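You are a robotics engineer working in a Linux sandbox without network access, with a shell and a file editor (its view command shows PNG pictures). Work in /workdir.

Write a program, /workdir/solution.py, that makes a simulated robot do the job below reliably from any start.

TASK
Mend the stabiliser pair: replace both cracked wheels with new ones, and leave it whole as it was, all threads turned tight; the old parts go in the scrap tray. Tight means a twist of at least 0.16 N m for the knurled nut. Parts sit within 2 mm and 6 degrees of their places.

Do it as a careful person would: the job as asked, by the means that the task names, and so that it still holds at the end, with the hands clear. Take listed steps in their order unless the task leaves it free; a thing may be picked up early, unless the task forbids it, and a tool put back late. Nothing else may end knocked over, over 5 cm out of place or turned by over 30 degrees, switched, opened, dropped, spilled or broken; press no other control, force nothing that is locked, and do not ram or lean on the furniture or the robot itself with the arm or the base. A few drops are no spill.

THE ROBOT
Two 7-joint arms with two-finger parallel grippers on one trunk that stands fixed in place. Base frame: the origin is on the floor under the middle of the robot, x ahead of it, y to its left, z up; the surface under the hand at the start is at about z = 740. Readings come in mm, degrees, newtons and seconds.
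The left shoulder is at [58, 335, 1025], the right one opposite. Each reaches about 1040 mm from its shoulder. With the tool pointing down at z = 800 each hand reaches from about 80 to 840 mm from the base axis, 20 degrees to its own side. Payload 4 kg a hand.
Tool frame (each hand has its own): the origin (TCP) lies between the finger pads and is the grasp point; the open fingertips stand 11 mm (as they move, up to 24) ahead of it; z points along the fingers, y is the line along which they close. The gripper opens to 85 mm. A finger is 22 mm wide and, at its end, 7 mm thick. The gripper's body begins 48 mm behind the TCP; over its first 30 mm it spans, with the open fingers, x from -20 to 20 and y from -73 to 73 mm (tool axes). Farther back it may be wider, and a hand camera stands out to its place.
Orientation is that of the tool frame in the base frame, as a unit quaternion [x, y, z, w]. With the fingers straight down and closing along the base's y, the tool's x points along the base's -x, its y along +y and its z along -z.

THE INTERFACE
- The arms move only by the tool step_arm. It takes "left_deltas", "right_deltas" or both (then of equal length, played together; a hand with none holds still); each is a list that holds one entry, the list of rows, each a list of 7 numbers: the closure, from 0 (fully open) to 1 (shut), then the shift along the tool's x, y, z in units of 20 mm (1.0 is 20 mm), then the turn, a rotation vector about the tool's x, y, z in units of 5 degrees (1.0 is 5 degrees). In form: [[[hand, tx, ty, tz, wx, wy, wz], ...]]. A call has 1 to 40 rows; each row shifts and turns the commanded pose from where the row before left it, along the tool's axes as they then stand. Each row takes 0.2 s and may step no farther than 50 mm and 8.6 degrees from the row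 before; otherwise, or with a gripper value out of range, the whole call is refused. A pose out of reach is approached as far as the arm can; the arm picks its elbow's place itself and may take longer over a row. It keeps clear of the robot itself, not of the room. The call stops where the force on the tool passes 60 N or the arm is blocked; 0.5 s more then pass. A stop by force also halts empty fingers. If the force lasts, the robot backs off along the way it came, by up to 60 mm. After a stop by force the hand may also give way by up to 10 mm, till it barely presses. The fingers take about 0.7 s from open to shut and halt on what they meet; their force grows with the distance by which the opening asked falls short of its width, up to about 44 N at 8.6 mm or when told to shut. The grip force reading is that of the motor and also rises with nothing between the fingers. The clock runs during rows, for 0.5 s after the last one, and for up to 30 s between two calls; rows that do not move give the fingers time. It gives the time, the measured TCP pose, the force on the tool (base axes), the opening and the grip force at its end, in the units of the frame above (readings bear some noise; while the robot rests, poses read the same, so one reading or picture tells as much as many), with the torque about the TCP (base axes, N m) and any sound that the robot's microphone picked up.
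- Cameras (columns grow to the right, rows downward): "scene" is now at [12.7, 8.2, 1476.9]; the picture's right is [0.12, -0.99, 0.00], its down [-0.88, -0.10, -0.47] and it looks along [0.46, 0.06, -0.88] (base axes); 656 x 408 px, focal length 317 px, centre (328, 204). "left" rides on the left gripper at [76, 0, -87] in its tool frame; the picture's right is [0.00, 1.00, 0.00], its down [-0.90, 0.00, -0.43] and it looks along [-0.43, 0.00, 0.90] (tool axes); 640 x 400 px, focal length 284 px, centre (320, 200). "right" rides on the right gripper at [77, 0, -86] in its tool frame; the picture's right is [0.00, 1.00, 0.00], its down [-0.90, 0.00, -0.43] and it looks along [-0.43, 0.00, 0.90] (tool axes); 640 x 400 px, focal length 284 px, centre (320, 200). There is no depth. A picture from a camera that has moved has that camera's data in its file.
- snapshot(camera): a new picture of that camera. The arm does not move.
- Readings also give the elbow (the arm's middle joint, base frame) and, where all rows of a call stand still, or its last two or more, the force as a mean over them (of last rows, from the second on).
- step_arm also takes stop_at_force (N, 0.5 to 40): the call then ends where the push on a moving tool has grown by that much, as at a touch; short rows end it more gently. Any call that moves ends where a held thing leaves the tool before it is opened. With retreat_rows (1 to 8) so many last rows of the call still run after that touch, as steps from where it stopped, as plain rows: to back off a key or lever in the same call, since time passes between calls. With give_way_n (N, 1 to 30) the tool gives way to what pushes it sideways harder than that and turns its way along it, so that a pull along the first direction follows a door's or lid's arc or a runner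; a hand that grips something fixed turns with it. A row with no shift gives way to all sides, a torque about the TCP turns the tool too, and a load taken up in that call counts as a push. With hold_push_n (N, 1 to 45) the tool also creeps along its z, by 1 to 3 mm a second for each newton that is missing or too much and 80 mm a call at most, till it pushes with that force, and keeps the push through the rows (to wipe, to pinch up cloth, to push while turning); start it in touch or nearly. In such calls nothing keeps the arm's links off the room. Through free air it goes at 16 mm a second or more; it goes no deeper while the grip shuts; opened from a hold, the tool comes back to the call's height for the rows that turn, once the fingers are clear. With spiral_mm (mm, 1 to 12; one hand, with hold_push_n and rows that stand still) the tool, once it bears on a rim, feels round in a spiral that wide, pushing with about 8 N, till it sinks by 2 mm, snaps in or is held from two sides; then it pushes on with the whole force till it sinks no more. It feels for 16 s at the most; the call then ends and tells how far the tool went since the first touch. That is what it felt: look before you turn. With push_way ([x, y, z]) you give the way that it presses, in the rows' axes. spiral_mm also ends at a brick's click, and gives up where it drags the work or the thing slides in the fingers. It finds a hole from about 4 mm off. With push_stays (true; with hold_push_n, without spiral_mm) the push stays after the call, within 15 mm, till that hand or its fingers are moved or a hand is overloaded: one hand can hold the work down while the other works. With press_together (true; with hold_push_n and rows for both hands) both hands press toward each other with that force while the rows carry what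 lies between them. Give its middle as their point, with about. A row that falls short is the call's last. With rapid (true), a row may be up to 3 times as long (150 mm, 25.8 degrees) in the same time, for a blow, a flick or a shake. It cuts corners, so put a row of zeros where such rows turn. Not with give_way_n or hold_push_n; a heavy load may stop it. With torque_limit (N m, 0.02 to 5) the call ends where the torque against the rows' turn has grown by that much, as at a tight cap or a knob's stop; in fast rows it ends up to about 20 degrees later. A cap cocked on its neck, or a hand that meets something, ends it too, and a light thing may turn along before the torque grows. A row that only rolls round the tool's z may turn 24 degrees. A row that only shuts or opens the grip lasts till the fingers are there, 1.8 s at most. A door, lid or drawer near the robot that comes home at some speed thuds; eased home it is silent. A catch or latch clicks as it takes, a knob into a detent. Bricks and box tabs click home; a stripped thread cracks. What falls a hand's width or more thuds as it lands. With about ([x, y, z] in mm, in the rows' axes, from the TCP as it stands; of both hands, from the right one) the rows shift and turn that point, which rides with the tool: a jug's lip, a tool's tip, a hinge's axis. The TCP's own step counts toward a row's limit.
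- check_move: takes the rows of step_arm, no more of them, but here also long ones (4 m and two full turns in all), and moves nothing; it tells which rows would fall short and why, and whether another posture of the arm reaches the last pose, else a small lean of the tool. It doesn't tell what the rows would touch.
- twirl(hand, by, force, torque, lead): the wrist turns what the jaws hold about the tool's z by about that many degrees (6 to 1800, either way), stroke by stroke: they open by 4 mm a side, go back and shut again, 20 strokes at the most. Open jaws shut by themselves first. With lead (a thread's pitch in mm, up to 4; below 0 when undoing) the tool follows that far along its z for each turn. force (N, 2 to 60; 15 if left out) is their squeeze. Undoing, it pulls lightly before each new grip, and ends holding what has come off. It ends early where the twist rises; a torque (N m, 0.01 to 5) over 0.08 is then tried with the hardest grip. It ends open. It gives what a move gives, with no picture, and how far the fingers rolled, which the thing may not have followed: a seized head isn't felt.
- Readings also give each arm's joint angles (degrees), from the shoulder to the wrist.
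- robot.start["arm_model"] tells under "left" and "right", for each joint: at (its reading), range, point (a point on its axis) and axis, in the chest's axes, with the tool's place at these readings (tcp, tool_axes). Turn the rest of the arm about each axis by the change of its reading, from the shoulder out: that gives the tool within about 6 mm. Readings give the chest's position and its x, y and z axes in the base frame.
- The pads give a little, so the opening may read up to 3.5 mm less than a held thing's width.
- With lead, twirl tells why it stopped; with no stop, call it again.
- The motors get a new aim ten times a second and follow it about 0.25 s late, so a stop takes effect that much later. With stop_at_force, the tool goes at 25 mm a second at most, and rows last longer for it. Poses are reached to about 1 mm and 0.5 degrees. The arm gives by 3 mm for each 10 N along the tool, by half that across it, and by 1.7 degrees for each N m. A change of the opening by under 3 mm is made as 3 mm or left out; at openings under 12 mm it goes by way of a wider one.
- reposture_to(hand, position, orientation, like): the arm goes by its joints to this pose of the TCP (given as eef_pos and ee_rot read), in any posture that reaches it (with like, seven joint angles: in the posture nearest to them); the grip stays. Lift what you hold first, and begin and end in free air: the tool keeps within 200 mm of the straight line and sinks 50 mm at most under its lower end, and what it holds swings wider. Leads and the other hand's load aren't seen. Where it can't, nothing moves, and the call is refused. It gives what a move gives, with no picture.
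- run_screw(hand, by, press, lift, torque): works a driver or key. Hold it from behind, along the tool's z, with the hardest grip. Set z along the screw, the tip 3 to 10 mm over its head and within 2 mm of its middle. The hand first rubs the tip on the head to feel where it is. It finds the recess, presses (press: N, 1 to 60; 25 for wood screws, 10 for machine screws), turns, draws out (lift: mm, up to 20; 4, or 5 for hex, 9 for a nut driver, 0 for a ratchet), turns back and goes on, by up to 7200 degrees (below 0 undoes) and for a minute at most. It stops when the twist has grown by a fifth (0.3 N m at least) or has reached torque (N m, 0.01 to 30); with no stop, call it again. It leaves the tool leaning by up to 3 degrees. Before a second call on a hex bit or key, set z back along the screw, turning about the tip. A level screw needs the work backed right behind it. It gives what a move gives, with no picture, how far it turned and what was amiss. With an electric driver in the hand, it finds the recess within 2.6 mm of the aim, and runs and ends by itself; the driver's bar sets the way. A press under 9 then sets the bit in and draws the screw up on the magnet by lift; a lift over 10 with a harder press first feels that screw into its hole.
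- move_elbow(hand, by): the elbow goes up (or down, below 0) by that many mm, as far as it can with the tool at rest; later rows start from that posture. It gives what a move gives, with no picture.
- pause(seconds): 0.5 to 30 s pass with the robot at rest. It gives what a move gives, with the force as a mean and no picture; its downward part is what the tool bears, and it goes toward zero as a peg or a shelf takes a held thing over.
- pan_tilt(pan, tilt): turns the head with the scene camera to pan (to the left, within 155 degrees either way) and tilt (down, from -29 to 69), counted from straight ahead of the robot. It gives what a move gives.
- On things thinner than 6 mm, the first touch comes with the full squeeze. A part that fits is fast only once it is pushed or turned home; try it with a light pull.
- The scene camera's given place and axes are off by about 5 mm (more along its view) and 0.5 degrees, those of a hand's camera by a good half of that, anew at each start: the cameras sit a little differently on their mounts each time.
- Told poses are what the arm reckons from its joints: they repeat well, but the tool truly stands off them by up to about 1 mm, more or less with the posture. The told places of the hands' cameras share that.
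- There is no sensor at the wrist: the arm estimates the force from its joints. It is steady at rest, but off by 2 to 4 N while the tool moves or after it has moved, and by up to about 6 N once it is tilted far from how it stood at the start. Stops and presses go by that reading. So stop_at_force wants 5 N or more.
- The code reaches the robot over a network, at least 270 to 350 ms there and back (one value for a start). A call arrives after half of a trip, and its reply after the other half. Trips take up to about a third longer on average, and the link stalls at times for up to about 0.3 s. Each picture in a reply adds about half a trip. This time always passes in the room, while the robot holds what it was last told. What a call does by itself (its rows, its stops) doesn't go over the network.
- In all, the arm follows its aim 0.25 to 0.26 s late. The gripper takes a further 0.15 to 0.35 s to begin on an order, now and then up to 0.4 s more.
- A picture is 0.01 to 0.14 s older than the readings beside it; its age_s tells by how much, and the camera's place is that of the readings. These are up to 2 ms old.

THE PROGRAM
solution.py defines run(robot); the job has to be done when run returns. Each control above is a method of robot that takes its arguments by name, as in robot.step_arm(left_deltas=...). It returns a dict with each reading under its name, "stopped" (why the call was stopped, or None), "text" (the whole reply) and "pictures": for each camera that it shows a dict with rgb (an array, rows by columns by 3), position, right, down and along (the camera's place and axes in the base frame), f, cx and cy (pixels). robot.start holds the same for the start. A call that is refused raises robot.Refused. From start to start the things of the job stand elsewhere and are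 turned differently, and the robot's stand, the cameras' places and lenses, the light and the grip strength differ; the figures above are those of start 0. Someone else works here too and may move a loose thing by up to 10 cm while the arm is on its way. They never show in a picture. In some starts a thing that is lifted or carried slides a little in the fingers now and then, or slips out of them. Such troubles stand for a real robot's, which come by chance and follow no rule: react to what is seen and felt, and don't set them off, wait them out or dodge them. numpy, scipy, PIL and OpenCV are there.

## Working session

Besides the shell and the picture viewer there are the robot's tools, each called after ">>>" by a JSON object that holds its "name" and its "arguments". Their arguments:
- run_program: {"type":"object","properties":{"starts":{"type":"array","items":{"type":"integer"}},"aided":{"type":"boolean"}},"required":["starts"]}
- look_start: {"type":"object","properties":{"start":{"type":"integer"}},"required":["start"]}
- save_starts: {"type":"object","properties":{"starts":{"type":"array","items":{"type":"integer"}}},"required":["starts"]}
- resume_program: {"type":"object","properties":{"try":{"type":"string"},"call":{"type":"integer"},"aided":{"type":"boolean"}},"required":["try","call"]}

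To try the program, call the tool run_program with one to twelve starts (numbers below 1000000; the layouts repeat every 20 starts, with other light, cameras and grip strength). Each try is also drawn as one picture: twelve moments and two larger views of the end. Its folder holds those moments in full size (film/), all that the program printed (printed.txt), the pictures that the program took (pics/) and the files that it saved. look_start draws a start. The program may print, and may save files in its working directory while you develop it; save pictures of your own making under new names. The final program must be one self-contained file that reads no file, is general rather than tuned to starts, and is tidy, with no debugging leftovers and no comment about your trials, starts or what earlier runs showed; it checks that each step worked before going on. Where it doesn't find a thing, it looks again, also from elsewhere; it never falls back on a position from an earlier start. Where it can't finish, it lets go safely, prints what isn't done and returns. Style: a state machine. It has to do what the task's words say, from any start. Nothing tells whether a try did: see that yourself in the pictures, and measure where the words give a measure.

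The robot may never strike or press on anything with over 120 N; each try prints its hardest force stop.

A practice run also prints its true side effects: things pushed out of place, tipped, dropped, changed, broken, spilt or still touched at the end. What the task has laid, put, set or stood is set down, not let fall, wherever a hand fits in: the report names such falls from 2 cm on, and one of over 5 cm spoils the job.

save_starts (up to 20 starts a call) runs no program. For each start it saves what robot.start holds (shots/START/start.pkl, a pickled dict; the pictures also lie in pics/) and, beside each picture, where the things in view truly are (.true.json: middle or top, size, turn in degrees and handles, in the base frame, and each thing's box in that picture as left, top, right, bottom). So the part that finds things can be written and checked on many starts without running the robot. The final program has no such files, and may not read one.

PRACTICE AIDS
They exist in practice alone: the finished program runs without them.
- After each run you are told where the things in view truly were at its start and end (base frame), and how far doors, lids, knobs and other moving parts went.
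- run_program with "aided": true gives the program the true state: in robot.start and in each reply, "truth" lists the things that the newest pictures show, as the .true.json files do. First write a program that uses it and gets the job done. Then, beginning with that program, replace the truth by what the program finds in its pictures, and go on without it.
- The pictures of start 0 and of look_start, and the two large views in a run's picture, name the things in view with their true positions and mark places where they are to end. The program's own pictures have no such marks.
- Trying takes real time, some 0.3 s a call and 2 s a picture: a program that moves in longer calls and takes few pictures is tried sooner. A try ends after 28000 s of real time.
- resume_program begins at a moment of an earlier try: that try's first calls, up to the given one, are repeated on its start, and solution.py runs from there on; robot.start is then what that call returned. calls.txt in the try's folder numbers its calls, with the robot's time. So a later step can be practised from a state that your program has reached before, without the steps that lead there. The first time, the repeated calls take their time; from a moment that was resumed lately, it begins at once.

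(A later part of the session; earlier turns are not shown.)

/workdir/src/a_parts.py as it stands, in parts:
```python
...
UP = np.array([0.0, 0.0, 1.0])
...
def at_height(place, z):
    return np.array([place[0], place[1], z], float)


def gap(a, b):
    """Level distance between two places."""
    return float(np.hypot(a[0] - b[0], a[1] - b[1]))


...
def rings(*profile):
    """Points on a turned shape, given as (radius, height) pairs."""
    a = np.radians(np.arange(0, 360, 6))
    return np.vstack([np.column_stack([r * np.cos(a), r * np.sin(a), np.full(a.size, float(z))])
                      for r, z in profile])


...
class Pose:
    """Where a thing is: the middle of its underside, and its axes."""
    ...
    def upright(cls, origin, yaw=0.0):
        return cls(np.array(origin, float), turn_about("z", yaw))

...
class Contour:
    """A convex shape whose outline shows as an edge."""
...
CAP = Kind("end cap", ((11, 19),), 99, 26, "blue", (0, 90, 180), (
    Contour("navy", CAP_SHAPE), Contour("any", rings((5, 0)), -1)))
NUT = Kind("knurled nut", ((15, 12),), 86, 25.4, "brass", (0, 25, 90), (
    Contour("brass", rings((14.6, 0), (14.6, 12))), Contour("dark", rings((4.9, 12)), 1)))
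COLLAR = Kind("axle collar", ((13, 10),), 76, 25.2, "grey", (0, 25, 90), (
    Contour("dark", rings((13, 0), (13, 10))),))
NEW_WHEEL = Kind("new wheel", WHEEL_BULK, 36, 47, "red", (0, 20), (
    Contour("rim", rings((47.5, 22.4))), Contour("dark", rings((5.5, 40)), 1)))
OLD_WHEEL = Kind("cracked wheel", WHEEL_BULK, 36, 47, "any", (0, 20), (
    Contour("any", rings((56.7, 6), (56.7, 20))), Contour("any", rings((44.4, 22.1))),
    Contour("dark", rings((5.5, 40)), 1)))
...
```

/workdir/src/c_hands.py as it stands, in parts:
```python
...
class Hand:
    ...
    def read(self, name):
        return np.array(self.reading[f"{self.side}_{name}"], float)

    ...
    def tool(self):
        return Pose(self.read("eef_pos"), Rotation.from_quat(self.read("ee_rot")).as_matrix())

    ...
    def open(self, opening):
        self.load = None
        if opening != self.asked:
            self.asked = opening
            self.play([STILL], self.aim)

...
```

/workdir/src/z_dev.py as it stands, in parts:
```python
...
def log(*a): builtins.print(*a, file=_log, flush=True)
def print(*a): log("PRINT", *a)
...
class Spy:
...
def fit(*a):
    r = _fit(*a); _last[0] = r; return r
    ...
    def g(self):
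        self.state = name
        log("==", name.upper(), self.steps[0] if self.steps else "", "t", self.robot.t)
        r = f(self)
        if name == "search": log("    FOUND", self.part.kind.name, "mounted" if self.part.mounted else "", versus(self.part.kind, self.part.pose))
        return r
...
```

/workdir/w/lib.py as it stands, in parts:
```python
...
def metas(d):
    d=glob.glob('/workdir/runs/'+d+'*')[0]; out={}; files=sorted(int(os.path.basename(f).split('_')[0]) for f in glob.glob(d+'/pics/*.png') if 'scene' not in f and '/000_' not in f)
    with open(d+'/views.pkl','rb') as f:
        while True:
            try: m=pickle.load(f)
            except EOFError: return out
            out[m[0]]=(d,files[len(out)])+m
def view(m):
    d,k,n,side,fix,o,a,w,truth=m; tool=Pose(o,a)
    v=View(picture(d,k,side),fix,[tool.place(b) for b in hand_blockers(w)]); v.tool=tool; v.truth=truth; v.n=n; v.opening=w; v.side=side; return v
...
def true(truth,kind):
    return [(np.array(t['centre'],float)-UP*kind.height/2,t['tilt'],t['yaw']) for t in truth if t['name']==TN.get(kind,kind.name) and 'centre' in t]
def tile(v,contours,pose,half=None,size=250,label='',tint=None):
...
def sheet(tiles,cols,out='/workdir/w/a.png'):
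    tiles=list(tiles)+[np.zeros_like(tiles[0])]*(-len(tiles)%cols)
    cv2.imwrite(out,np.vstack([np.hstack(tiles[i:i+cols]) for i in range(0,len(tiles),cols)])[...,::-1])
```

>>> {"name": "run_program", "arguments": {"starts": [9,10,11,12,13,14], "aided": true}}

```text
start 9: the program ran to its end; ended at 98 s after 55 calls; force stops 0; side effects: none; picture: runs/012_start9/film.png
truly, at the start (base frame, mm): new red wheel middle [502.0, 398.0, 760.0], turned 91.0 degrees; axle collar middle [595.0, 85.0, 821.0], turned -90.0 degrees; new red wheel middle [701.0, 314.0, 760.0], turned 113.0 degrees; axle collar middle [595.0, -85.0, 821.0], turned -90.0 degrees; knurled nut middle [595.0, 85.0, 832.0], turned -90.0 degrees; end cap middle [595.0, 85.0, 848.0], turned -90.0 degrees; knurled nut middle [595.0, -85.0, 832.0], turned -90.0 degrees; end cap middle [595.0, -85.0, 848.0], turned -90.0 degrees; cracked wheel middle [595.0, 85.0, 796.0], turned -90.0 degrees; cracked wheel middle [595.0, -85.0, 796.0], turned -90.0 degrees; scrap tray top [582.0, -329.0, 744.0], turned -75.0 degrees; scrap tray middle [582.0, -329.0, 758.0], turned -75.0 degrees
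truly, at the end (base frame, mm): new red wheel middle [502.0, 398.0, 760.0], turned 91.0 degrees; axle collar middle [595.0, 85.0, 821.0], turned -90.0 degrees; new red wheel middle [701.0, 314.0, 760.0], turned 113.0 degrees; axle collar middle [595.0, -85.0, 821.0], turned -90.0 degrees; knurled nut middle [595.0, 85.0, 832.0], turned -90.0 degrees; end cap middle [595.0, 85.0, 848.0], turned -90.0 degrees; knurled nut middle [595.0, -85.0, 832.0], turned -90.0 degrees; end cap middle [595.0, -85.0, 848.0], turned -90.0 degrees; cracked wheel middle [595.0, 85.0, 796.0], turned -90.0 degrees; cracked wheel middle [595.0, -85.0, 796.0], turned -90.0 degrees; scrap tray top [582.0, -329.0, 744.0], turned -75.0 degrees
end t 98.0 calls 55 left 16

start 10: the program ran to its end; ended at 596 s after 280 calls; force stops 0; side effects: none; picture: runs/012_start10/film.png
truly, at the start (base frame, mm): new red wheel middle [374.0, 376.0, 760.0], turned 44.0 degrees; axle collar middle [445.0, 85.0, 821.0], turned -90.0 degrees; new red wheel middle [563.0, 301.0, 760.0], turned -7.0 degrees; axle collar middle [445.0, -85.0, 821.0], turned -90.0 degrees; knurled nut middle [445.0, 85.0, 832.0], turned -90.0 degrees; end cap middle [445.0, 85.0, 848.0], turned -90.0 degrees; knurled nut middle [445.0, -85.0, 832.0], turned -90.0 degrees; end cap middle [445.0, -85.0, 848.0], turned -90.0 degrees; cracked wheel middle [445.0, 85.0, 796.0], turned -90.0 degrees; cracked wheel middle [445.0, -85.0, 796.0], turned -90.0 degrees; scrap tray top [577.0, -328.0, 744.0], turned -90.0 degrees; scrap tray middle [577.0, -328.0, 758.0], turned -90.0 degrees
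truly, at the end (base frame, mm): new red wheel middle [374.0, 376.0, 760.0], turned 44.0 degrees; axle collar middle [505.0, 199.0, 745.0], turned -90.0 degrees; new red wheel middle [563.0, 301.0, 760.0], turned -7.0 degrees; axle collar middle [385.0, -200.0, 745.0], turned -103.0 degrees; knurled nut middle [322.0, 90.0, 746.0], turned 12.0 degrees; end cap middle [444.0, 190.0, 749.0], turned -102.0 degrees; knurled nut middle [323.0, -90.0, 746.0], turned 43.0 degrees; end cap middle [444.0, -190.0, 749.0], turned -135.0 degrees; cracked wheel middle [445.0, 85.0, 796.0], turned -90.0 degrees; cracked wheel middle [649.0, -328.0, 764.0], turned 40.0 degrees; leaflet middle [753.0, 145.0, 873.0], turned -91.0 degrees
end t 596.1 calls 280 left 9

start 11: the program ran to its end; ended at 1369 s after 705 calls; force stops 0; side effects: none; picture: runs/012_start11/film.png
truly, at the start (base frame, mm): new red wheel middle [340.0, 282.0, 760.0], turned 149.0 degrees; axle collar middle [395.0, 35.0, 821.0], turned -90.0 degrees; new red wheel middle [687.0, 209.0, 760.0], turned 8.0 degrees; axle collar middle [395.0, -135.0, 821.0], turned -90.0 degrees; knurled nut middle [395.0, 35.0, 832.0], turned -90.0 degrees; end cap middle [395.0, 35.0, 848.0], turned -90.0 degrees; knurled nut middle [395.0, -135.0, 832.0], turned -90.0 degrees; end cap middle [395.0, -135.0, 848.0], turned -90.0 degrees; cracked wheel middle [395.0, 35.0, 796.0], turned -90.0 degrees; cracked wheel middle [395.0, -135.0, 796.0], turned -90.0 degrees; scrap tray top [383.0, -343.0, 744.0], turned -80.0 degrees; scrap tray middle [383.0, -343.0, 758.0], turned -80.0 degrees; leaflet middle [698.0, -132.0, 873.0], turned -91.0 degrees
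truly, at the end (base frame, mm): new red wheel middle [395.0, 35.0, 796.0], turned 128.0 degrees; axle collar middle [394.0, 35.0, 821.0], turned -97.0 degrees; new red wheel middle [395.0, -135.0, 796.0], turned 108.0 degrees; axle collar middle [395.0, -135.0, 821.0], turned -90.0 degrees; knurled nut middle [395.0, 35.0, 832.0], turned -4.0 degrees; end cap middle [395.0, 35.0, 848.0], turned -87.0 degrees; knurled nut middle [395.0, -135.0, 832.0], turned 4.0 degrees; end cap middle [395.0, -135.0, 848.0], turned -103.0 degrees; cracked wheel middle [314.0, -353.0, 764.0], turned -145.0 degrees; cracked wheel middle [447.0, -329.0, 764.0], turned -125.0 degrees; scrap tray top [383.0, -343.0, 744.0], turned -80.0 degrees; scrap tray middle [383.0, -343.0, 758.0], turned -80.0 degrees
end t 1369.3 calls 705 left 0

start 12: the program ran to its end; ended at 636 s after 302 calls; force stops 0; side effects: none; picture: runs/012_start12/film.png
truly, at the start (base frame, mm): new red wheel middle [333.0, 203.0, 760.0], turned 55.0 degrees; axle collar middle [445.0, 35.0, 821.0], turned -90.0 degrees; new red wheel middle [623.0, 345.0, 760.0], turned 9.0 degrees; axle collar middle [445.0, -135.0, 821.0], turned -90.0 degrees; knurled nut middle [445.0, 35.0, 832.0], turned -90.0 degrees; end cap middle [445.0, 35.0, 848.0], turned -90.0 degrees; knurled nut middle [445.0, -135.0, 832.0], turned -90.0 degrees; end cap middle [445.0, -135.0, 848.0], turned -90.0 degrees; cracked wheel middle [445.0, 35.0, 796.0], turned -90.0 degrees; cracked wheel middle [445.0, -135.0, 796.0], turned -90.0 degrees; scrap tray top [432.0, -358.0, 744.0], turned -104.0 degrees; scrap tray middle [432.0, -358.0, 758.0], turned -104.0 degrees; leaflet middle [808.0, -36.0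, 873.0], turned -90.0 degrees
truly, at the end (base frame, mm): new red wheel middle [333.0, 203.0, 760.0], turned 55.0 degrees; axle collar middle [505.0, 150.0, 745.0], turned -93.0 degrees; new red wheel middle [623.0, 345.0, 760.0], turned 9.0 degrees; axle collar middle [322.0, -70.0, 745.0], turned -65.0 degrees; knurled nut middle [324.0, 29.0, 746.0], turned 25.0 degrees; end cap middle [445.0, 150.0, 749.0], turned -89.0 degrees; knurled nut middle [323.0, -192.0, 746.0], turned 7.0 degrees; end cap middle [322.0, -131.0, 749.0], turned -58.0 degrees; cracked wheel middle [445.0, 35.0, 796.0], turned -90.0 degrees; cracked wheel middle [495.0, -371.0, 764.0], turned -115.0 degrees; leaflet middle [808.0, -36.0, 873.0], turned -90.0 degrees
end t 635.7 calls 302 left 9

start 13: the program ran to its end; ended at 1804 s after 936 calls; force stops 0; side effects: none; picture: runs/012_start13/film.png
truly, at the start (base frame, mm): new red wheel middle [307.0, 222.0, 760.0], turned 89.0 degrees; axle collar middle [445.0, 35.0, 821.0], turned -90.0 degrees; new red wheel middle [502.0, 197.0, 760.0], turned -40.0 degrees; axle collar middle [445.0, -135.0, 821.0], turned -90.0 degrees; knurled nut middle [445.0, 35.0, 832.0], turned -90.0 degrees; end cap middle [445.0, 35.0, 848.0], turned -90.0 degrees; knurled nut middle [445.0, -135.0, 832.0], turned -90.0 degrees; end cap middle [445.0, -135.0, 848.0], turned -90.0 degrees; cracked wheel middle [445.0, 35.0, 796.0], turned -90.0 degrees; cracked wheel middle [445.0, -135.0, 796.0], turned -90.0 degrees; scrap tray top [479.0, -347.0, 744.0], turned -91.0 degrees; scrap tray middle [479.0, -347.0, 758.0], turned -91.0 degrees; leaflet middle [764.0, 82.0, 873.0], turned -90.0 degrees
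truly, at the end (base frame, mm): new red wheel middle [445.0, 35.0, 796.0], turned 71.0 degrees; axle collar middle [445.0, 35.0, 821.0], turned -101.0 degrees; new red wheel middle [445.0, -135.0, 796.0], turned -71.0 degrees; knurled nut middle [445.0, 35.0, 832.0], turned 3.0 degrees; end cap middle [445.0, 35.0, 848.0], turned -154.0 degrees; knurled nut middle [445.0, -135.0, 832.0], turned 7.0 degrees; end cap middle [445.0, -135.0, 848.0], turned -127.0 degrees; cracked wheel middle [408.0, -340.0, 764.0], turned -142.0 degrees; cracked wheel middle [543.0, -343.0, 764.0], turned -112.0 degrees; scrap tray top [479.0, -347.0, 744.0], turned -91.0 degrees; scrap tray middle [479.0, -347.0, 758.0], turned -91.0 degrees
end t 1804.3 calls 936 left 0

start 14: the program ran to its end; ended at 1783 s after 964 calls; force stops 0; side effects: none; picture: runs/012_start14/film.png
truly, at the start (base frame, mm): new red wheel middle [303.0, 385.0, 760.0], turned 142.0 degrees; axle collar middle [395.0, 185.0, 821.0], turned -90.0 degrees; new red wheel middle [485.0, 429.0, 760.0], turned -106.0 degrees; axle collar middle [395.0, 15.0, 821.0], turned -90.0 degrees; knurled nut middle [395.0, 185.0, 832.0], turned -90.0 degrees; end cap middle [395.0, 185.0, 848.0], turned -90.0 degrees; knurled nut middle [395.0, 15.0, 832.0], turned -90.0 degrees; end cap middle [395.0, 15.0, 848.0], turned -90.0 degrees; cracked wheel middle [395.0, 185.0, 796.0], turned -90.0 degrees; cracked wheel middle [395.0, 15.0, 796.0], turned -90.0 degrees; scrap tray top [447.0, -250.0, 744.0], turned -104.0 degrees; scrap tray middle [447.0, -250.0, 758.0], turned -104.0 degrees
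truly, at the end (base frame, mm): new red wheel middle [395.0, 185.0, 796.0], turned 109.0 degrees; axle collar middle [395.0, 185.0, 821.0], turned -84.0 degrees; new red wheel middle [395.0, 15.0, 796.0], turned -159.0 degrees; knurled nut middle [395.0, 185.0, 832.0], turned 4.0 degrees; end cap middle [395.0, 185.0, 848.0], turned -10.0 degrees; knurled nut middle [395.0, 15.0, 832.0], turned 9.0 degrees; end cap middle [395.0, 15.0, 848.0], turned -35.0 degrees; cracked wheel middle [379.0, -229.0, 764.0], turned -123.0 degrees; cracked wheel middle [511.0, -261.0, 764.0], turned -131.0 degrees; scrap tray top [447.0, -250.0, 744.0], turned -104.0 degrees; scrap tray middle [447.0, -250.0, 758.0], turned -104.0 degrees
end t 1782.5 calls 964 left 1
```

```bash
cd /workdir && for s in 9 10 11 12 13 14; do echo "--- $s"; grep -E "PRINT|NOTBARE|Traceback|Error" runs/012_start$s/log.txt | cut -c1-150 | uniq -c | head -20; done
```

```text
--- 9
     10 PRINT Locate: the right arm did not get where it was sent.
      1 PRINT Finish: the right arm did not get where it was sent.
      1 PRINT Not done: take off the end cap of the right axle.
      1 PRINT Not done: take off the knurled nut of the right axle.
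      1 PRINT Not done: take off the axle collar of the right axle.
      1 PRINT Not done: scrap the cracked wheel of the right axle.
      1 PRINT Not done: take off the end cap of the left axle.
      1 PRINT Not done: take off the knurled nut of the left axle.
      1 PRINT Not done: take off the axle collar of the left axle.
      1 PRINT Not done: scrap the cracked wheel of the left axle.
      1 PRINT Not done: fit the new wheel of the right axle.
      1 PRINT Not done: fit the new wheel of the left axle.
      1 PRINT Not done: fit the axle collar of the right axle.
      1 PRINT Not done: fit the axle collar of the left axle.
      1 PRINT Not done: fit the knurled nut of the right axle.
      1 PRINT Not done: fit the knurled nut of the left axle.
      1 PRINT Not done: fit the end cap of the right axle.
      1 PRINT Not done: fit the end cap of the left axle.
--- 10
     10 PRINT Choose: the right arm did not get where it was sent.
      1 PRINT Finish: the right arm did not get where it was sent.
      1 PRINT Not done: scrap the cracked wheel of the left axle.
      1 PRINT Not done: fit the new wheel of the right axle.
      1 PRINT Not done: fit the new wheel of the left axle.
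      1 PRINT Not done: fit the axle collar of the right axle.
      1 PRINT Not done: fit the axle collar of the left axle.
      1 PRINT Not done: fit the knurled nut of the right axle.
      1 PRINT Not done: fit the knurled nut of the left axle.
      1 PRINT Not done: fit the end cap of the right axle.
      1 PRINT Not done: fit the end cap of the left axle.
--- 11
      1 PRINT Grip: the fingers missed the new wheel.
--- 12
      1 PRINT Lift: the knurled nut slipped out of the fingers.
     10 PRINT Choose: the right arm did not get where it was sent.
      1 PRINT Finish: the right arm did not get where it was sent.
      1 PRINT Not done: scrap the cracked wheel of the left axle.
      1 PRINT Not done: fit the new wheel of the right axle.
      1 PRINT Not done: fit the new wheel of the left axle.
      1 PRINT Not done: fit the axle collar of the right axle.
      1 PRINT Not done: fit the axle collar of the left axle.
      1 PRINT Not done: fit the knurled nut of the right axle.
      1 PRINT Not done: fit the knurled nut of the left axle.
      1 PRINT Not done: fit the end cap of the right axle.
      1 PRINT Not done: fit the end cap of the left axle.
--- 13
      7 PRINT Press: there is no cap on the left axle.
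     10 PRINT Inspect: the right arm did not get where it was sent.
--- 14
     10 PRINT Press: there is no cap on the left axle.
      1 PRINT Not done: fit the end cap of the left axle.
```

```bash
cd /workdir && for s in 9 10; do echo "--- $s"; grep -m1 -B5 -A5 "did not get" runs/012_start$s/log.txt | cut -c1-330; done; echo; grep -m1 -B12 -A14 "no cap on" runs/012_start14/log.txt | cut -c1-220; grep "mount" runs/012_start14/log.txt | cut -c1-200 | head -5; sed -n 1,45p runs/012_start14/log.txt | grep stop_at | cut -c1-200
```

```text
--- 9
 43 t83 r n11 c1.00 d[0.0, 0.0, 32.0] w0 {'stop_at_force': 6.0} p [595.7, 83.8, 882.1] F [-0.1, -0.8, 0.0] T 0.05 o 0.0 q7 63.4 the force on the tool changed by 
    mount 9 [-0.55  1.23  4.01 -0.14 -0.38 -0.01] [[594.09, -85.89, 852.54], [594.53, 84.34, 852.56]] 0.27
    mount 2 [ 0.65 -1.19 -3.92  0.24  0.13  0.06] [[594.09, -85.88, 852.54], [594.53, 84.33, 852.56]] 0.19
== LOCATE take off the end cap of the right axle t 83.3
 44 t86 r n5 c1.00 d[0.0, 0.0, -197.9] w0  p [595.7, 83.3, 1006.1] F [1.5, 0.3, -0.3] T 0.09 o 0.0 q7 69.5  ['right hand out of reach, approached as far as the arm can: row 4 (row 4: joint 4 at its end (1 is at the shoulder); short by 34.0 mm and 0.0 degrees)']
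PRINT Locate: the right arm did not get where it was sent.
== RECOVER take off the end cap of the right axle t 85.5
 45 t87 r n1 c0.55 d[0.0, 0.0, 0.0] w0  p [595.7, 83.1, 1006.0] F [1.4, 0.3, -0.3] T 0.09 o 38.0 q7 69.5  
== LOCATE take off the end cap of the right axle t 87.1
 46 t88 r n2 c0.55 d[0.1, 0.3, -73.9] w0  p [594.5, 82.7, 1010.1] F [2.9, 0.2, 0.1] T 0.04 o 38.0 q7 69.7  ['right hand out of reach, approached as far as the arm can: row 1 (row 1: joint 4 at its end (1 is at the shoulder); short by 33.0 mm and 0.0 degrees)']
PRINT Locate: the right arm did not get where it was sent.
--- 10
 267 t577 r n5 c0.51 d[-0.2, 0.0, -60.0] w0  p [505.3, 198.5, 824.2] F [-0.3, 0.3, -2.2] T 0.03 o 42.5 q7 78.3  
 268 t577 snapshot {'camera': 'right'}
    SEEN park axle collar True q 0.62 shift [0.5, -1.2] at [505.4, 197.9, 744.6] tilt 0 TRUE off [-0.4, 1.1, 0.4] tilt 0
== CHOOSE scrap the cracked wheel of the left axle t 576.7
 269 t580 r n7 c0.51 d[-1.0, 0.0, -255.4] w0  p [504.4, 198.1, 971.7] F [-0.8, -0.7, -1.1] T -0.09 o 42.5 q7 70.8  ['right hand out of reach, approached as far as the arm can: row 5 (row 5: joint 4 at its end (1 is at the shoulder); short by 36.0 mm and 0.0 degrees)']
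PRINT Choose: the right arm did not get where it was sent.
== RECOVER scrap the cracked wheel of the left axle t 580.1
 270 t582 r n1 c0.39 d[0.0, 0.0, 0.0] w0  p [504.4, 198.1, 971.7] F [-0.9, -0.6, -1.2] T -0.1 o 52.6 q7 70.8  
== CHOOSE scrap the cracked wheel of the left axle t 581.5
 271 t583 r n3 c0.39 d[-0.2, 0.6, -108.3] w0  p [503.0, 196.9, 978.1] F [-0.4, -0.8, -1.7] T 0.02 o 52.6 q7 70.7  ['right hand out of reach, approached as far as the arm can: row 1 (row 1: joint 4 at its end (1 is at the shoulder); short by 29.0 mm and 0.0 degrees)']
PRINT Choose: the right arm did not get where it was sent.

 721 t1364 r n3 c1.00 d[0.0, 0.0, -113.0] w0  p [393.9, 299.2, 894.1] F [0.9, -0.7, -0.6] T -0.22 o 22.0 q7 57.3  
 722 t1366 r n3 c1.00 d[-96.3, -61.5, 0.0] w-7  p [394.4, 184.9, 894.2] F [-0.3, -0.9, 2.2] T -0.21 o 22.0 q7 57.9  
 723 t1367 r n1 c1.00 d[0.0, 0.0, 6.5] w0  p [394.1, 184.5, 887.8] F [1.9, 0.0, -0.5] T -0.11 o 22.0 q7 57.7  
 724 t1367 snapshot {'camera': 'right'}
    HELD pre end cap off(tool) [0.1, 1.0, -0.2] tilt 0 believed 0 z 871.0
 725 t1370 r n10 c1.00 d[0.0, 0.0, 27.7] w0 {'stop_at_force': 7.0} p [395.1, 185.0, 866.3] F [0.9, 0.1, 2.7] T -0.18 o 22.0 q7 57.3 the force on the tool changed by 
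== PRESS fit the end cap of the left axle t 1370.5
 726 t1372 r n1 c0.51 d[0.0, 0.0, 0.0] w0  p [395.1, 185.0, 866.3] F [0.9, 0.3, 2.2] T -0.19 o 42.4 q7 57.3  
 727 t1373 r n3 c0.51 d[-0.0, 0.0, -32.0] w0  p [394.2, 185.3, 898.6] F [0.6, -1.3, -0.7] T -0.18 o 42.8 q7 58.0  
 728 t1375 r n1 c1.00 d[0.0, 0.0, 0.0] w0  p [394.3, 184.8, 898.2] F [0.7, 0.0, 0.5] T -0.24 o 0.0 q7 58.4  
 729 t1376 r n1 c1.00 d[-0.3, 0.0, 0.7] w-0  p [394.3, 184.9, 897.3] F [0.7, -0.1, -1.7] T -0.22 o 0.0 q7 58.3  
 730 t1379 r n11 c1.00 d[0.0, 0.0, 32.0] w0 {'stop_at_force': 32} p [394.3, 185.3, 881.4] F [-3.7, -5.5, 23.7] T -0.12 o 0.0 q7 57.8  ['heard: snap']
PRINT Press: there is no cap on the left axle.
== RECOVER fit the end cap of the left axle t 1379.2
 731 t1381 r n1 c0.55 d[0.0, 0.0, 0.0] w0  p [394.2, 185.0, 880.7] F [-0.1, -0.6, 1.2] T -0.24 o 38.0 q7 57.8  
== CHOOSE fit the end cap of the left axle t 1381.2
== SEARCH fit the end cap of the left axle t 1381.2
 732 t1382 r n1 c0.55 d[0.0, 0.0, -23.2] w0  p [394.7, 185.1, 889.0] F [1.0, 0.2, 1.4] T -0.34 o 38.0 q7 58.0  
 733 t1384 r n1 c0.00 d[0.0, 0.0, 0.0] w0  p [394.5, 185.2, 889.2] F [1.0, 0.3, 1.5] T -0.33 o 85.1 q7 58.0  
 734 t1384 snapshot {'camera': 'right'}
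 735 t1386 r n1 c0.00 d[0.0, 0.0, -2.8] w0  p [394.7, 184.8, 891.5] F [0.7, 0.0, 0.9] T -0.28 o 85.1 q7 58.1  
 736 t1388 r n6 c0.00 d[0.0, 0.0, 0.0] w130  p [394.5, 184.9, 891.4] F [2.5, -0.1, -0.1] T -0.18 o 85.1 q7 -29.3  
 737 t1389 r n1 c0.00 d[0.0, 0.0, 2.8] w0  p [394.5, 184.7, 888.7] F [1.0, -0.6, -0.1] T -0.19 o 85.1 q7 -29.1  
 738 t1389 snapshot {'camera': 'right'}
    SEEN search end cap True q 0.68 shift [0.2, 0.0] at [394.7, 184.4, 849.1] tilt 0 TRUE off [0.3, 0.6, -1.1] tilt 0
    FOUND end cap mounted at [394.5, 184.4, 849.1] tilt 0 TRUE off [0.5, 0.6, -1.1] tilt 0
== CHOOSE fit the end cap of the left axle t 1389.3
    mount 9 [-0.49  1.   -0.87  0.12  0.11 -0.06] [[395.07, 14.53, 848.27], [395.25, 185.25, 847.79]] 0.39
    mount 9 [-0.46  2.77 -4.57  0.1   0.1  -0.08] [[395.08, 14.56, 852.4], [395.25, 185.11, 852.28]] 0.43
    mount 8 [-0.58 -2.89 -2.13  0.31 -0.03 -0.28] [[394.43, 14.31, 849.84], [394.53, 184.41, 849.78]] 0.28
    mount 8 [-0.61 -1.82 -4.34  0.32 -0.02 -0.28] [[394.44, 14.29, 852.25], [394.52, 184.41, 852.24]] 0.28
    mount 2 [ 0.63  0.28 -1.29 -0.03 -0.03  0.36] [[394.44, 14.29, 852.25], [394.52, 184.41, 852.24]] 0.09
 20 t40 l n11 c1.00 d[0.0, 0.0, 32.0] w0 {'stop_at_force': 6.0} p [394.8, 14.0, 881.9] F [-0.2, 0.2, 1.8] T 0.05 o 0.0 q7 57.2 the force on the tool changed by 
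 23 t45 l n11 c1.00 d[0.0, 0.0, 32.0] w0 {'stop_at_force': 6.0} p [394.9, 185.1, 881.8] F [-0.4, 0.2, 2.0] T 0.07 o 0.0 q7 61.1 the force on the tool changed by 
 40 t76 r n11 c1.00 d[0.0, 0.0, 32.0] w0 {'stop_at_force': 6.0} p [392.7, 14.7, 881.8] F [1.0, -1.8, 2.4] T -0.25 o 0.0 q7 48.2 the force on the tool changed by 
```

```bash
cd /workdir && cat > w/stat.py <<'EOF'
import sys,re,glob,collections,numpy as np
S=collections.defaultdict(list); H=collections.defaultdict(list); T=[]; heard=collections.Counter()
for f in sorted(sum((glob.glob(f'/workdir/runs/{a}*/log.txt') for a in sys.argv[1:]),[])):
    for l in open(f):
        m=re.match(r'\s+SEEN (\w+) (.*?) (True|False) q ([\d.]+) shift (\[.*?\]).*?(?:TRUE off (\[.*?\]) tilt (\d+))?$',l.strip('\n'))
        if m:
            off=eval(m[6]) if m[6] else [0,0,0]
            S[m[1],m[2]].append((m[3]=='True',float(m[4]),np.hypot(*eval(m[5])),np.hypot(*off[:2])))
        m=re.match(r'\s+HELD \w+ (.*?) off\(tool\) (\[.*?\]) tilt (\d+)',l)
        if m: H[m[1]].append(eval(m[2])+[int(m[3])])
        m=re.match(r'\s+TWIST ([-\d.]+) nut z ([\d.]+)',l)
        if m: T.append((float(m[1]),float(m[2])))
        for h in re.findall(r"heard: ([^']*)",l): heard[h]+=1
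for k,v in sorted(S.items()):
    v=np.array(v); g=v[v[:,0]>0]; b=v[v[:,0]==0]
    print(k,len(g),*(('q',np.sort(g[:,1])[:3],'med',np.median(g[:,1]),'shift',g[:,2].max().round(1),'err',g[:,3].max().round(1)) if len(g) else ()),'| no:',b[:,1][:8])
for k,v in H.items(): print('held',k,len(v),np.abs(v).max(0))
print('twist',sorted(T)); print(dict(heard))
EOF
python w/stat.py 012; grep -m1 -B9 -A16 "missed the" runs/012_start11/log.txt | cut -c1-200; grep -m1 -A22 "slipped" runs/012_start12/log.txt | grep -v " t[0-9]* r n"| cut -c1-200
```

```text
('grip', 'axle collar') 6 q [0.62 0.67 0.69] med 0.695 shift 0.4 err 2.9 | no: []
('grip', 'end cap') 6 q [0.67 0.73 0.94] med 0.945 shift 0.3 err 2.1 | no: []
('grip', 'knurled nut') 6 q [0.67 0.84 0.89] med 0.915 shift 0.4 err 2.1 | no: []
('grip', 'new wheel') 7 q [0.64 0.7  0.83] med 0.88 shift 1.1 err 1.7 | no: []
('inspect', 'cracked wheel') 6 q [0.92 0.93 0.94] med 0.94 shift 0.7 err 1.8 | no: []
('inspect', 'end cap') 4 q [0.56 0.58 0.94] med 0.76 shift 1.0 err 2.4 | no: []
('park', 'axle collar') 10 q [0.62 0.62 0.64] med 0.675 shift 1.8 err 2.9 | no: []
('park', 'end cap') 10 q [0.77 0.77 0.89] med 0.94 shift 1.4 err 2.1 | no: []
('park', 'knurled nut') 10 q [0.69 0.71 0.72] med 0.835 shift 2.6 err 2.2 | no: []
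('press', 'end cap') 5 q [0.67 0.69 0.75] med 0.75 shift 1.2 err 2.7 | no: []
('scrap', 'cracked wheel') 8 q [0.8  0.91 0.92] med 0.95 shift 1.4 err 1.5 | no: []
('search', 'end cap') 16 q [0.55 0.56 0.57] med 0.62 shift 0.8 err 2.3 | no: []
('search', 'knurled nut') 1 q [0.48] med 0.48 shift 0.3 err 1.1 | no: []
('slide_on', 'axle collar') 6 q [0.56 0.59 0.6 ] med 0.615 shift 1.6 err 2.7 | no: []
('slide_on', 'new wheel') 6 q [0.65 0.8  0.81] med 0.8400000000000001 shift 0.9 err 1.0 | no: []
('tighten', 'knurled nut') 6 q [0.47 0.55 0.56] med 0.585 shift 2.7 err 3.5 | no: []
held end cap 36 [2.2 1.  1.4 0. ]
held knurled nut 17 [2.6 1.5 1.4 0. ]
held axle collar 17 [2.8 1.  2.2 1. ]
held cracked wheel 8 [1.2 0.8 1.2 1. ]
held new wheel 6 [1.7 0.7 0.8 0. ]
twist [(-0.13, 90.3), (-0.03, 87.8), (-0.03, 89.5), (-0.02, 92.0), (-0.01, 91.1), (0.02, 87.0), (0.04, 87.7), (0.06, 88.5), (0.06, 90.8), (0.09, 94.9), (0.1, 93.6), (0.12, 89.5), (0.15, 93.6), (0.24, 86.2), (0.25, 86.7), (0.29, 86.6), (0.29, 87.3), (0.3, 86.7), (0.3, 86.7)]
{'pop': 26, 'snap': 22}
 327 t699 l n1 c0.34 d[0.0, 0.0, 0.0] w0  p [342.4, 282.0, 846.5] F [-1.8, 1.2, 1.9] T 0.22 o 56.0 q7 94.7  
 328 t699 snapshot {'camera': 'left'}
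    SEEN grip new wheel True q 1.0 shift [-0.4, -0.8] at [340.3, 281.5, 759.6] tilt 0 TRUE off [-0.3, 0.5, 0.4] tilt 0
 329 t701 l n1 c0.34 d[0.6, 0.6, 15.0] w0  p [341.7, 281.6, 831.5] F [-0.8, -0.4, 1.8] T 0.32 o 56.0 q7 97.7  
 330 t705 l n16 c0.34 d[0.0, 0.0, 45.0] w0 {'stop_at_force': 7.0} p [341.9, 280.9, 787.1] F [-1.5, 0.6, 1.5] T 0.29 o 56.0 q7 108.7  
 331 t706 l n1 c0.34 d[-0.6, 0.8, 0.3] w-0  p [341.0, 282.0, 786.3] F [-1.8, 0.7, 2.9] T 0.31 o 56.0 q7 109.2  
 332 t707 l n1 c0.34 d[0.2, 0.5, -0.2] w-0  p [340.7, 280.9, 787.2] F [-0.9, 0.4, 2.5] T 0.31 o 56.0 q7 108.8  
 333 t708 l n1 c0.34 d[-0.4, 0.1, 0.4] w-0  p [340.8, 281.6, 786.1] F [-0.3, 0.7, 2.3] T 0.17 o 56.0 q7 108.5  
 334 t710 l n1 c1.00 d[0.0, 0.0, 0.0] w0  p [340.6, 281.9, 786.2] F [-0.3, 0.6, 2.2] T 0.23 o 0.0 q7 108.6  
PRINT Grip: the fingers missed the new wheel.
== RECOVER fit the new wheel of the left axle t 709.8
 335 t712 l n1 c0.39 d[0.0, 0.0, 0.0] w0  p [340.6, 281.9, 786.2] F [-0.3, 0.6, 2.2] T 0.24 o 52.5 q7 108.6  
== CHOOSE fit the new wheel of the left axle t 711.5
== SEARCH fit the new wheel of the left axle t 711.5
 336 t713 l n3 c0.39 d[0.0, 0.0, -105.0] w0  p [340.6, 281.5, 891.6] F [-0.8, 2.2, 0.6] T 0.12 o 52.5 q7 85.4  
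 337 t714 l n2 c0.39 d[-0.0, -0.0, -78.6] w5  p [341.5, 281.5, 969.9] F [-1.1, 1.7, 1.5] T -0.1 o 52.5 q7 73.9  
 338 t716 l n1 c0.00 d[0.0, 0.0, 0.0] w0  p [341.7, 281.6, 969.8] F [-0.7, 1.7, 1.6] T -0.1 o 85.0 q7 74.0  
 339 t716 snapshot {'camera': 'left'}
 340 t719 l n6 c0.00 d[0.0, 0.0, 0.0] w-130  p [341.5, 281.6, 970.2] F [-1.2, 0.6, 1.4] T -0.03 o 85.0 q7 -14.0  
 341 t719 snapshot {'camera': 'left'}
    rest new wheel spot [425.7, 248.2, 770.0] q 0.93 at [417.1, 245.9, 761.6] tilt 1 TRUE off [-0.1, 0.1, -1.6] tilt 0
    FOUND new wheel  at [417.7, 245.7, 759.6] tilt 0 TRUE off [-0.7, 0.3, 0.4] tilt 0
== CHOOSE fit the new wheel of the left axle t 719.1
== GRIP fit the new wheel of the left axle t 719.1
 342 t725 l n18 c0.00 d[64.8, 10.0, 78.6] w140  p [418.6, 246.1, 890.0] F [0.2, 0.5, -0.1] T 0.21 o 85.0 q7 101.1  
 343 t726 l n2 c0.00 d[0.0, 0.0, 45.0] w0  p [418.1, 245.6, 844.7] F [-0.1, 0.9, 2.6] T 0.1 o 85.0 q7 105.5  
PRINT Lift: the knurled nut slipped out of the fingers.
== RECOVER take off the knurled nut of the right axle t 264.2
== CHOOSE take off the knurled nut of the right axle t 266.3
== SEARCH take off the knurled nut of the right axle t 266.3
 126 t275 snapshot {'camera': 'right'}
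 128 t278 snapshot {'camera': 'right'}
    SEEN search knurled nut True q 0.48 shift [0.2, -0.2] at [444.6, -136.0, 840.7] tilt 0 TRUE off [0.4, 1.0, 0.3] tilt 0
    FOUND knurled nut mounted at [444.4, -135.8, 840.7] tilt 0 TRUE off [0.6, 0.8, 0.3] tilt 0
== CHOOSE take off the knurled nut of the right axle t 278.4
== GRIP take off the knurled nut of the right axle t 278.4
== UNSCREW take off the knurled nut of the right axle t 291.0
```

```bash
cd /workdir && cat > w/t11.py <<'EOF'
exec(open('w/lib.py').read())
import re
T=[]
K={k.name:k for k in (CAP,NUT,COLLAR,OLD_WHEEL,NEW_WHEEL)}
for run in ('012_start11','012_start12','012_start13','012_start14'):
    M=metas(run); lines=open(f'runs/{run}/log.txt').read().split('\n')
    for i,l in enumerate(lines):
        m=re.match(r'\s+SEEN (tighten|search|slide_on) (knurled nut|axle collar) .*? at (\[.*?\])',l)
        if m:
            n=int(lines[i-1].split()[0]); v=view(M[n]); k=K[m[2]]
            p=Pose.upright(np.array(eval(m[3]))-UP*k.height/2)
            q=fit([v],k.contours[:1],p,(1,0,0,0),(3,2,2))
            T.append(tile(v,k.contours[:1],q[0],size=200,label=f'{run[-2:]} {n} {q[1]:.2f}')); T.append(tile(v,k.contours[:1],q[0],size=200,tint=k.contours[0].tint))
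sheet(T,6)
EOF
python w/t11.py
```

```text
(no output)
```

View /workdir/w/a.png

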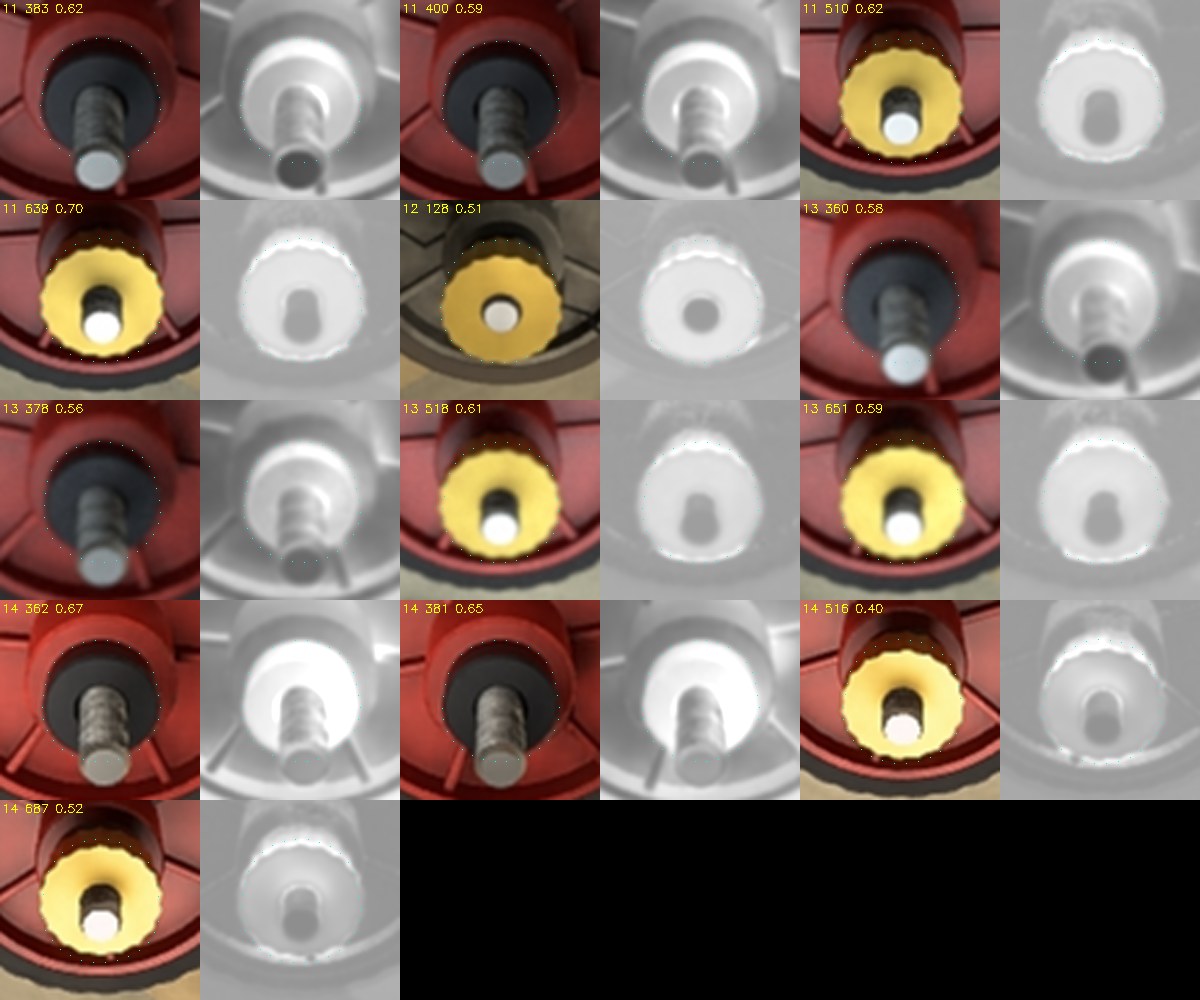

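```bash
cd /workdir && cat > w/t12.py <<'EOF'
exec(open('w/lib.py').read())
import collections
R=collections.defaultdict(list)
top=Contour("any", rings((14.6, 12)))
opts={'nut old':(NUT,NUT.contours[:1]),'nut both':(NUT,(NUT.contours[0],top)),'nut top':(NUT,(top,)),'collar':(COLLAR,COLLAR.contours),'cap':(CAP,CAP.contours[:1]),'old':(OLD_WHEEL,OLD_WHEEL.contours[:2]),'new':(NEW_WHEEL,NEW_WHEEL.contours[:1])}
for run in ('012_start10','012_start11','012_start12','012_start13','012_start14'):
    M=metas(run); ms=list(M.values())
    axles=[p[0] for p in true(ms[0][-1],CAP)]
    if len(axles)<2: axles=[p[0] for p in true(ms[1][-1],CAP)]
    for m in ms[12:]:
        if m[7]<38: continue
        v=view(m)
        for name,(k,cs) in opts.items():
            tr=true(v.truth,k)
            for a in axles:
                if gap(v.tool.origin,a)>30: continue
                here=[t for t in tr if gap(t[0],a)<3]
                z=here[0][0][2] if here else 740+{NUT:95}.get(k,k.seat)
                above=[t for kk in (CAP,NUT,COLLAR) if kk.seat>k.seat for t in true(v.truth,kk) if gap(t[0],a)<3]
                if above and k not in(OLD_WHEEL,NEW_WHEEL): continue
                p,q=fit([v],cs,Pose.upright(at_height(a,z)),(1,0,0,0),(3,2,2))
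                R[name,'axle',bool(here)].append(q)
            for t in tr:
                if t[0][2]<746 and gap(t[0],v.tool.origin)<30:
                    p,q=fit([v],cs,Pose.upright(t[0]),(3,0,0,0),(5,2,2)); R[name,'table',True].append(q)
            if v.tool.origin[2]<860 and not [t for t in tr if gap(t[0],v.tool.origin)<50+2*k.radius]:
                p,q=fit([v],cs,Pose.upright(at_height(v.tool.origin+[0,0,0],740)),(3,0,0,0),(5,2,2)); R[name,'table(other part there)',False].append(q)
for k,q in sorted(R.items()): print(k,len(q),np.percentile(q,[0,10,50,90,100]))
EOF
python w/t12.py
```

```text
('cap', 'axle', False) 20 [0.   0.05 0.14 0.18 0.21]
('cap', 'axle', True) 41 [0.52 0.53 0.7  0.92 0.97]
('cap', 'table', True) 11 [0.67 0.67 0.94 0.97 0.97]
('cap', 'table(other part there)', False) 30 [0.   0.   0.09 0.58 0.59]
('collar', 'axle', False) 6 [0.   0.   0.01 0.04 0.05]
('collar', 'axle', True) 6 [0.56 0.57 0.58 0.64 0.65]
('collar', 'table', True) 16 [0.61 0.62 0.66 0.73 0.83]
('collar', 'table(other part there)', False) 41 [0.19 0.21 0.31 0.44 0.53]
('new', 'axle', False) 2 [0.05 0.05 0.05 0.06 0.06]
('new', 'axle', True) 59 [0.73 0.9  0.92 1.   1.  ]
('new', 'table', True) 17 [0.7  0.74 1.   1.   1.  ]
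('new', 'table(other part there)', False) 28 [0.   0.   0.   0.01 0.03]
('nut both', 'axle', False) 12 [0.1  0.14 0.18 0.19 0.21]
('nut both', 'axle', True) 8 [0.4  0.41 0.5  0.66 0.68]
('nut both', 'table', True) 16 [0.58 0.64 0.73 0.78 0.85]
('nut both', 'table(other part there)', False) 38 [0.11 0.15 0.2  0.26 0.3 ]
('nut old', 'axle', False) 12 [0.   0.01 0.01 0.06 0.07]
('nut old', 'axle', True) 8 [0.33 0.44 0.56 0.65 0.67]
('nut old', 'table', True) 16 [0.64 0.66 0.85 0.96 0.97]
('nut old', 'table(other part there)', False) 38 [0.   0.   0.   0.09 0.13]
('nut top', 'axle', False) 12 [0.2  0.27 0.32 0.38 0.4 ]
('nut top', 'axle', True) 8 [0.56 0.6  0.75 0.87 0.91]
('nut top', 'table', True) 16 [0.51 0.55 0.67 0.93 1.  ]
('nut top', 'table(other part there)', False) 38 [0.27 0.29 0.39 0.52 0.6 ]
('old', 'axle', False) 59 [0.52 0.64 0.81 0.94 0.98]
('old', 'axle', True) 2 [0.9 0.9 0.9 0.9 0.9]
('old', 'table', True) 14 [0.87 0.87 0.92 0.96 0.97]
('old', 'table(other part there)', False) 23 [0.   0.   0.03 0.96 0.99]
```

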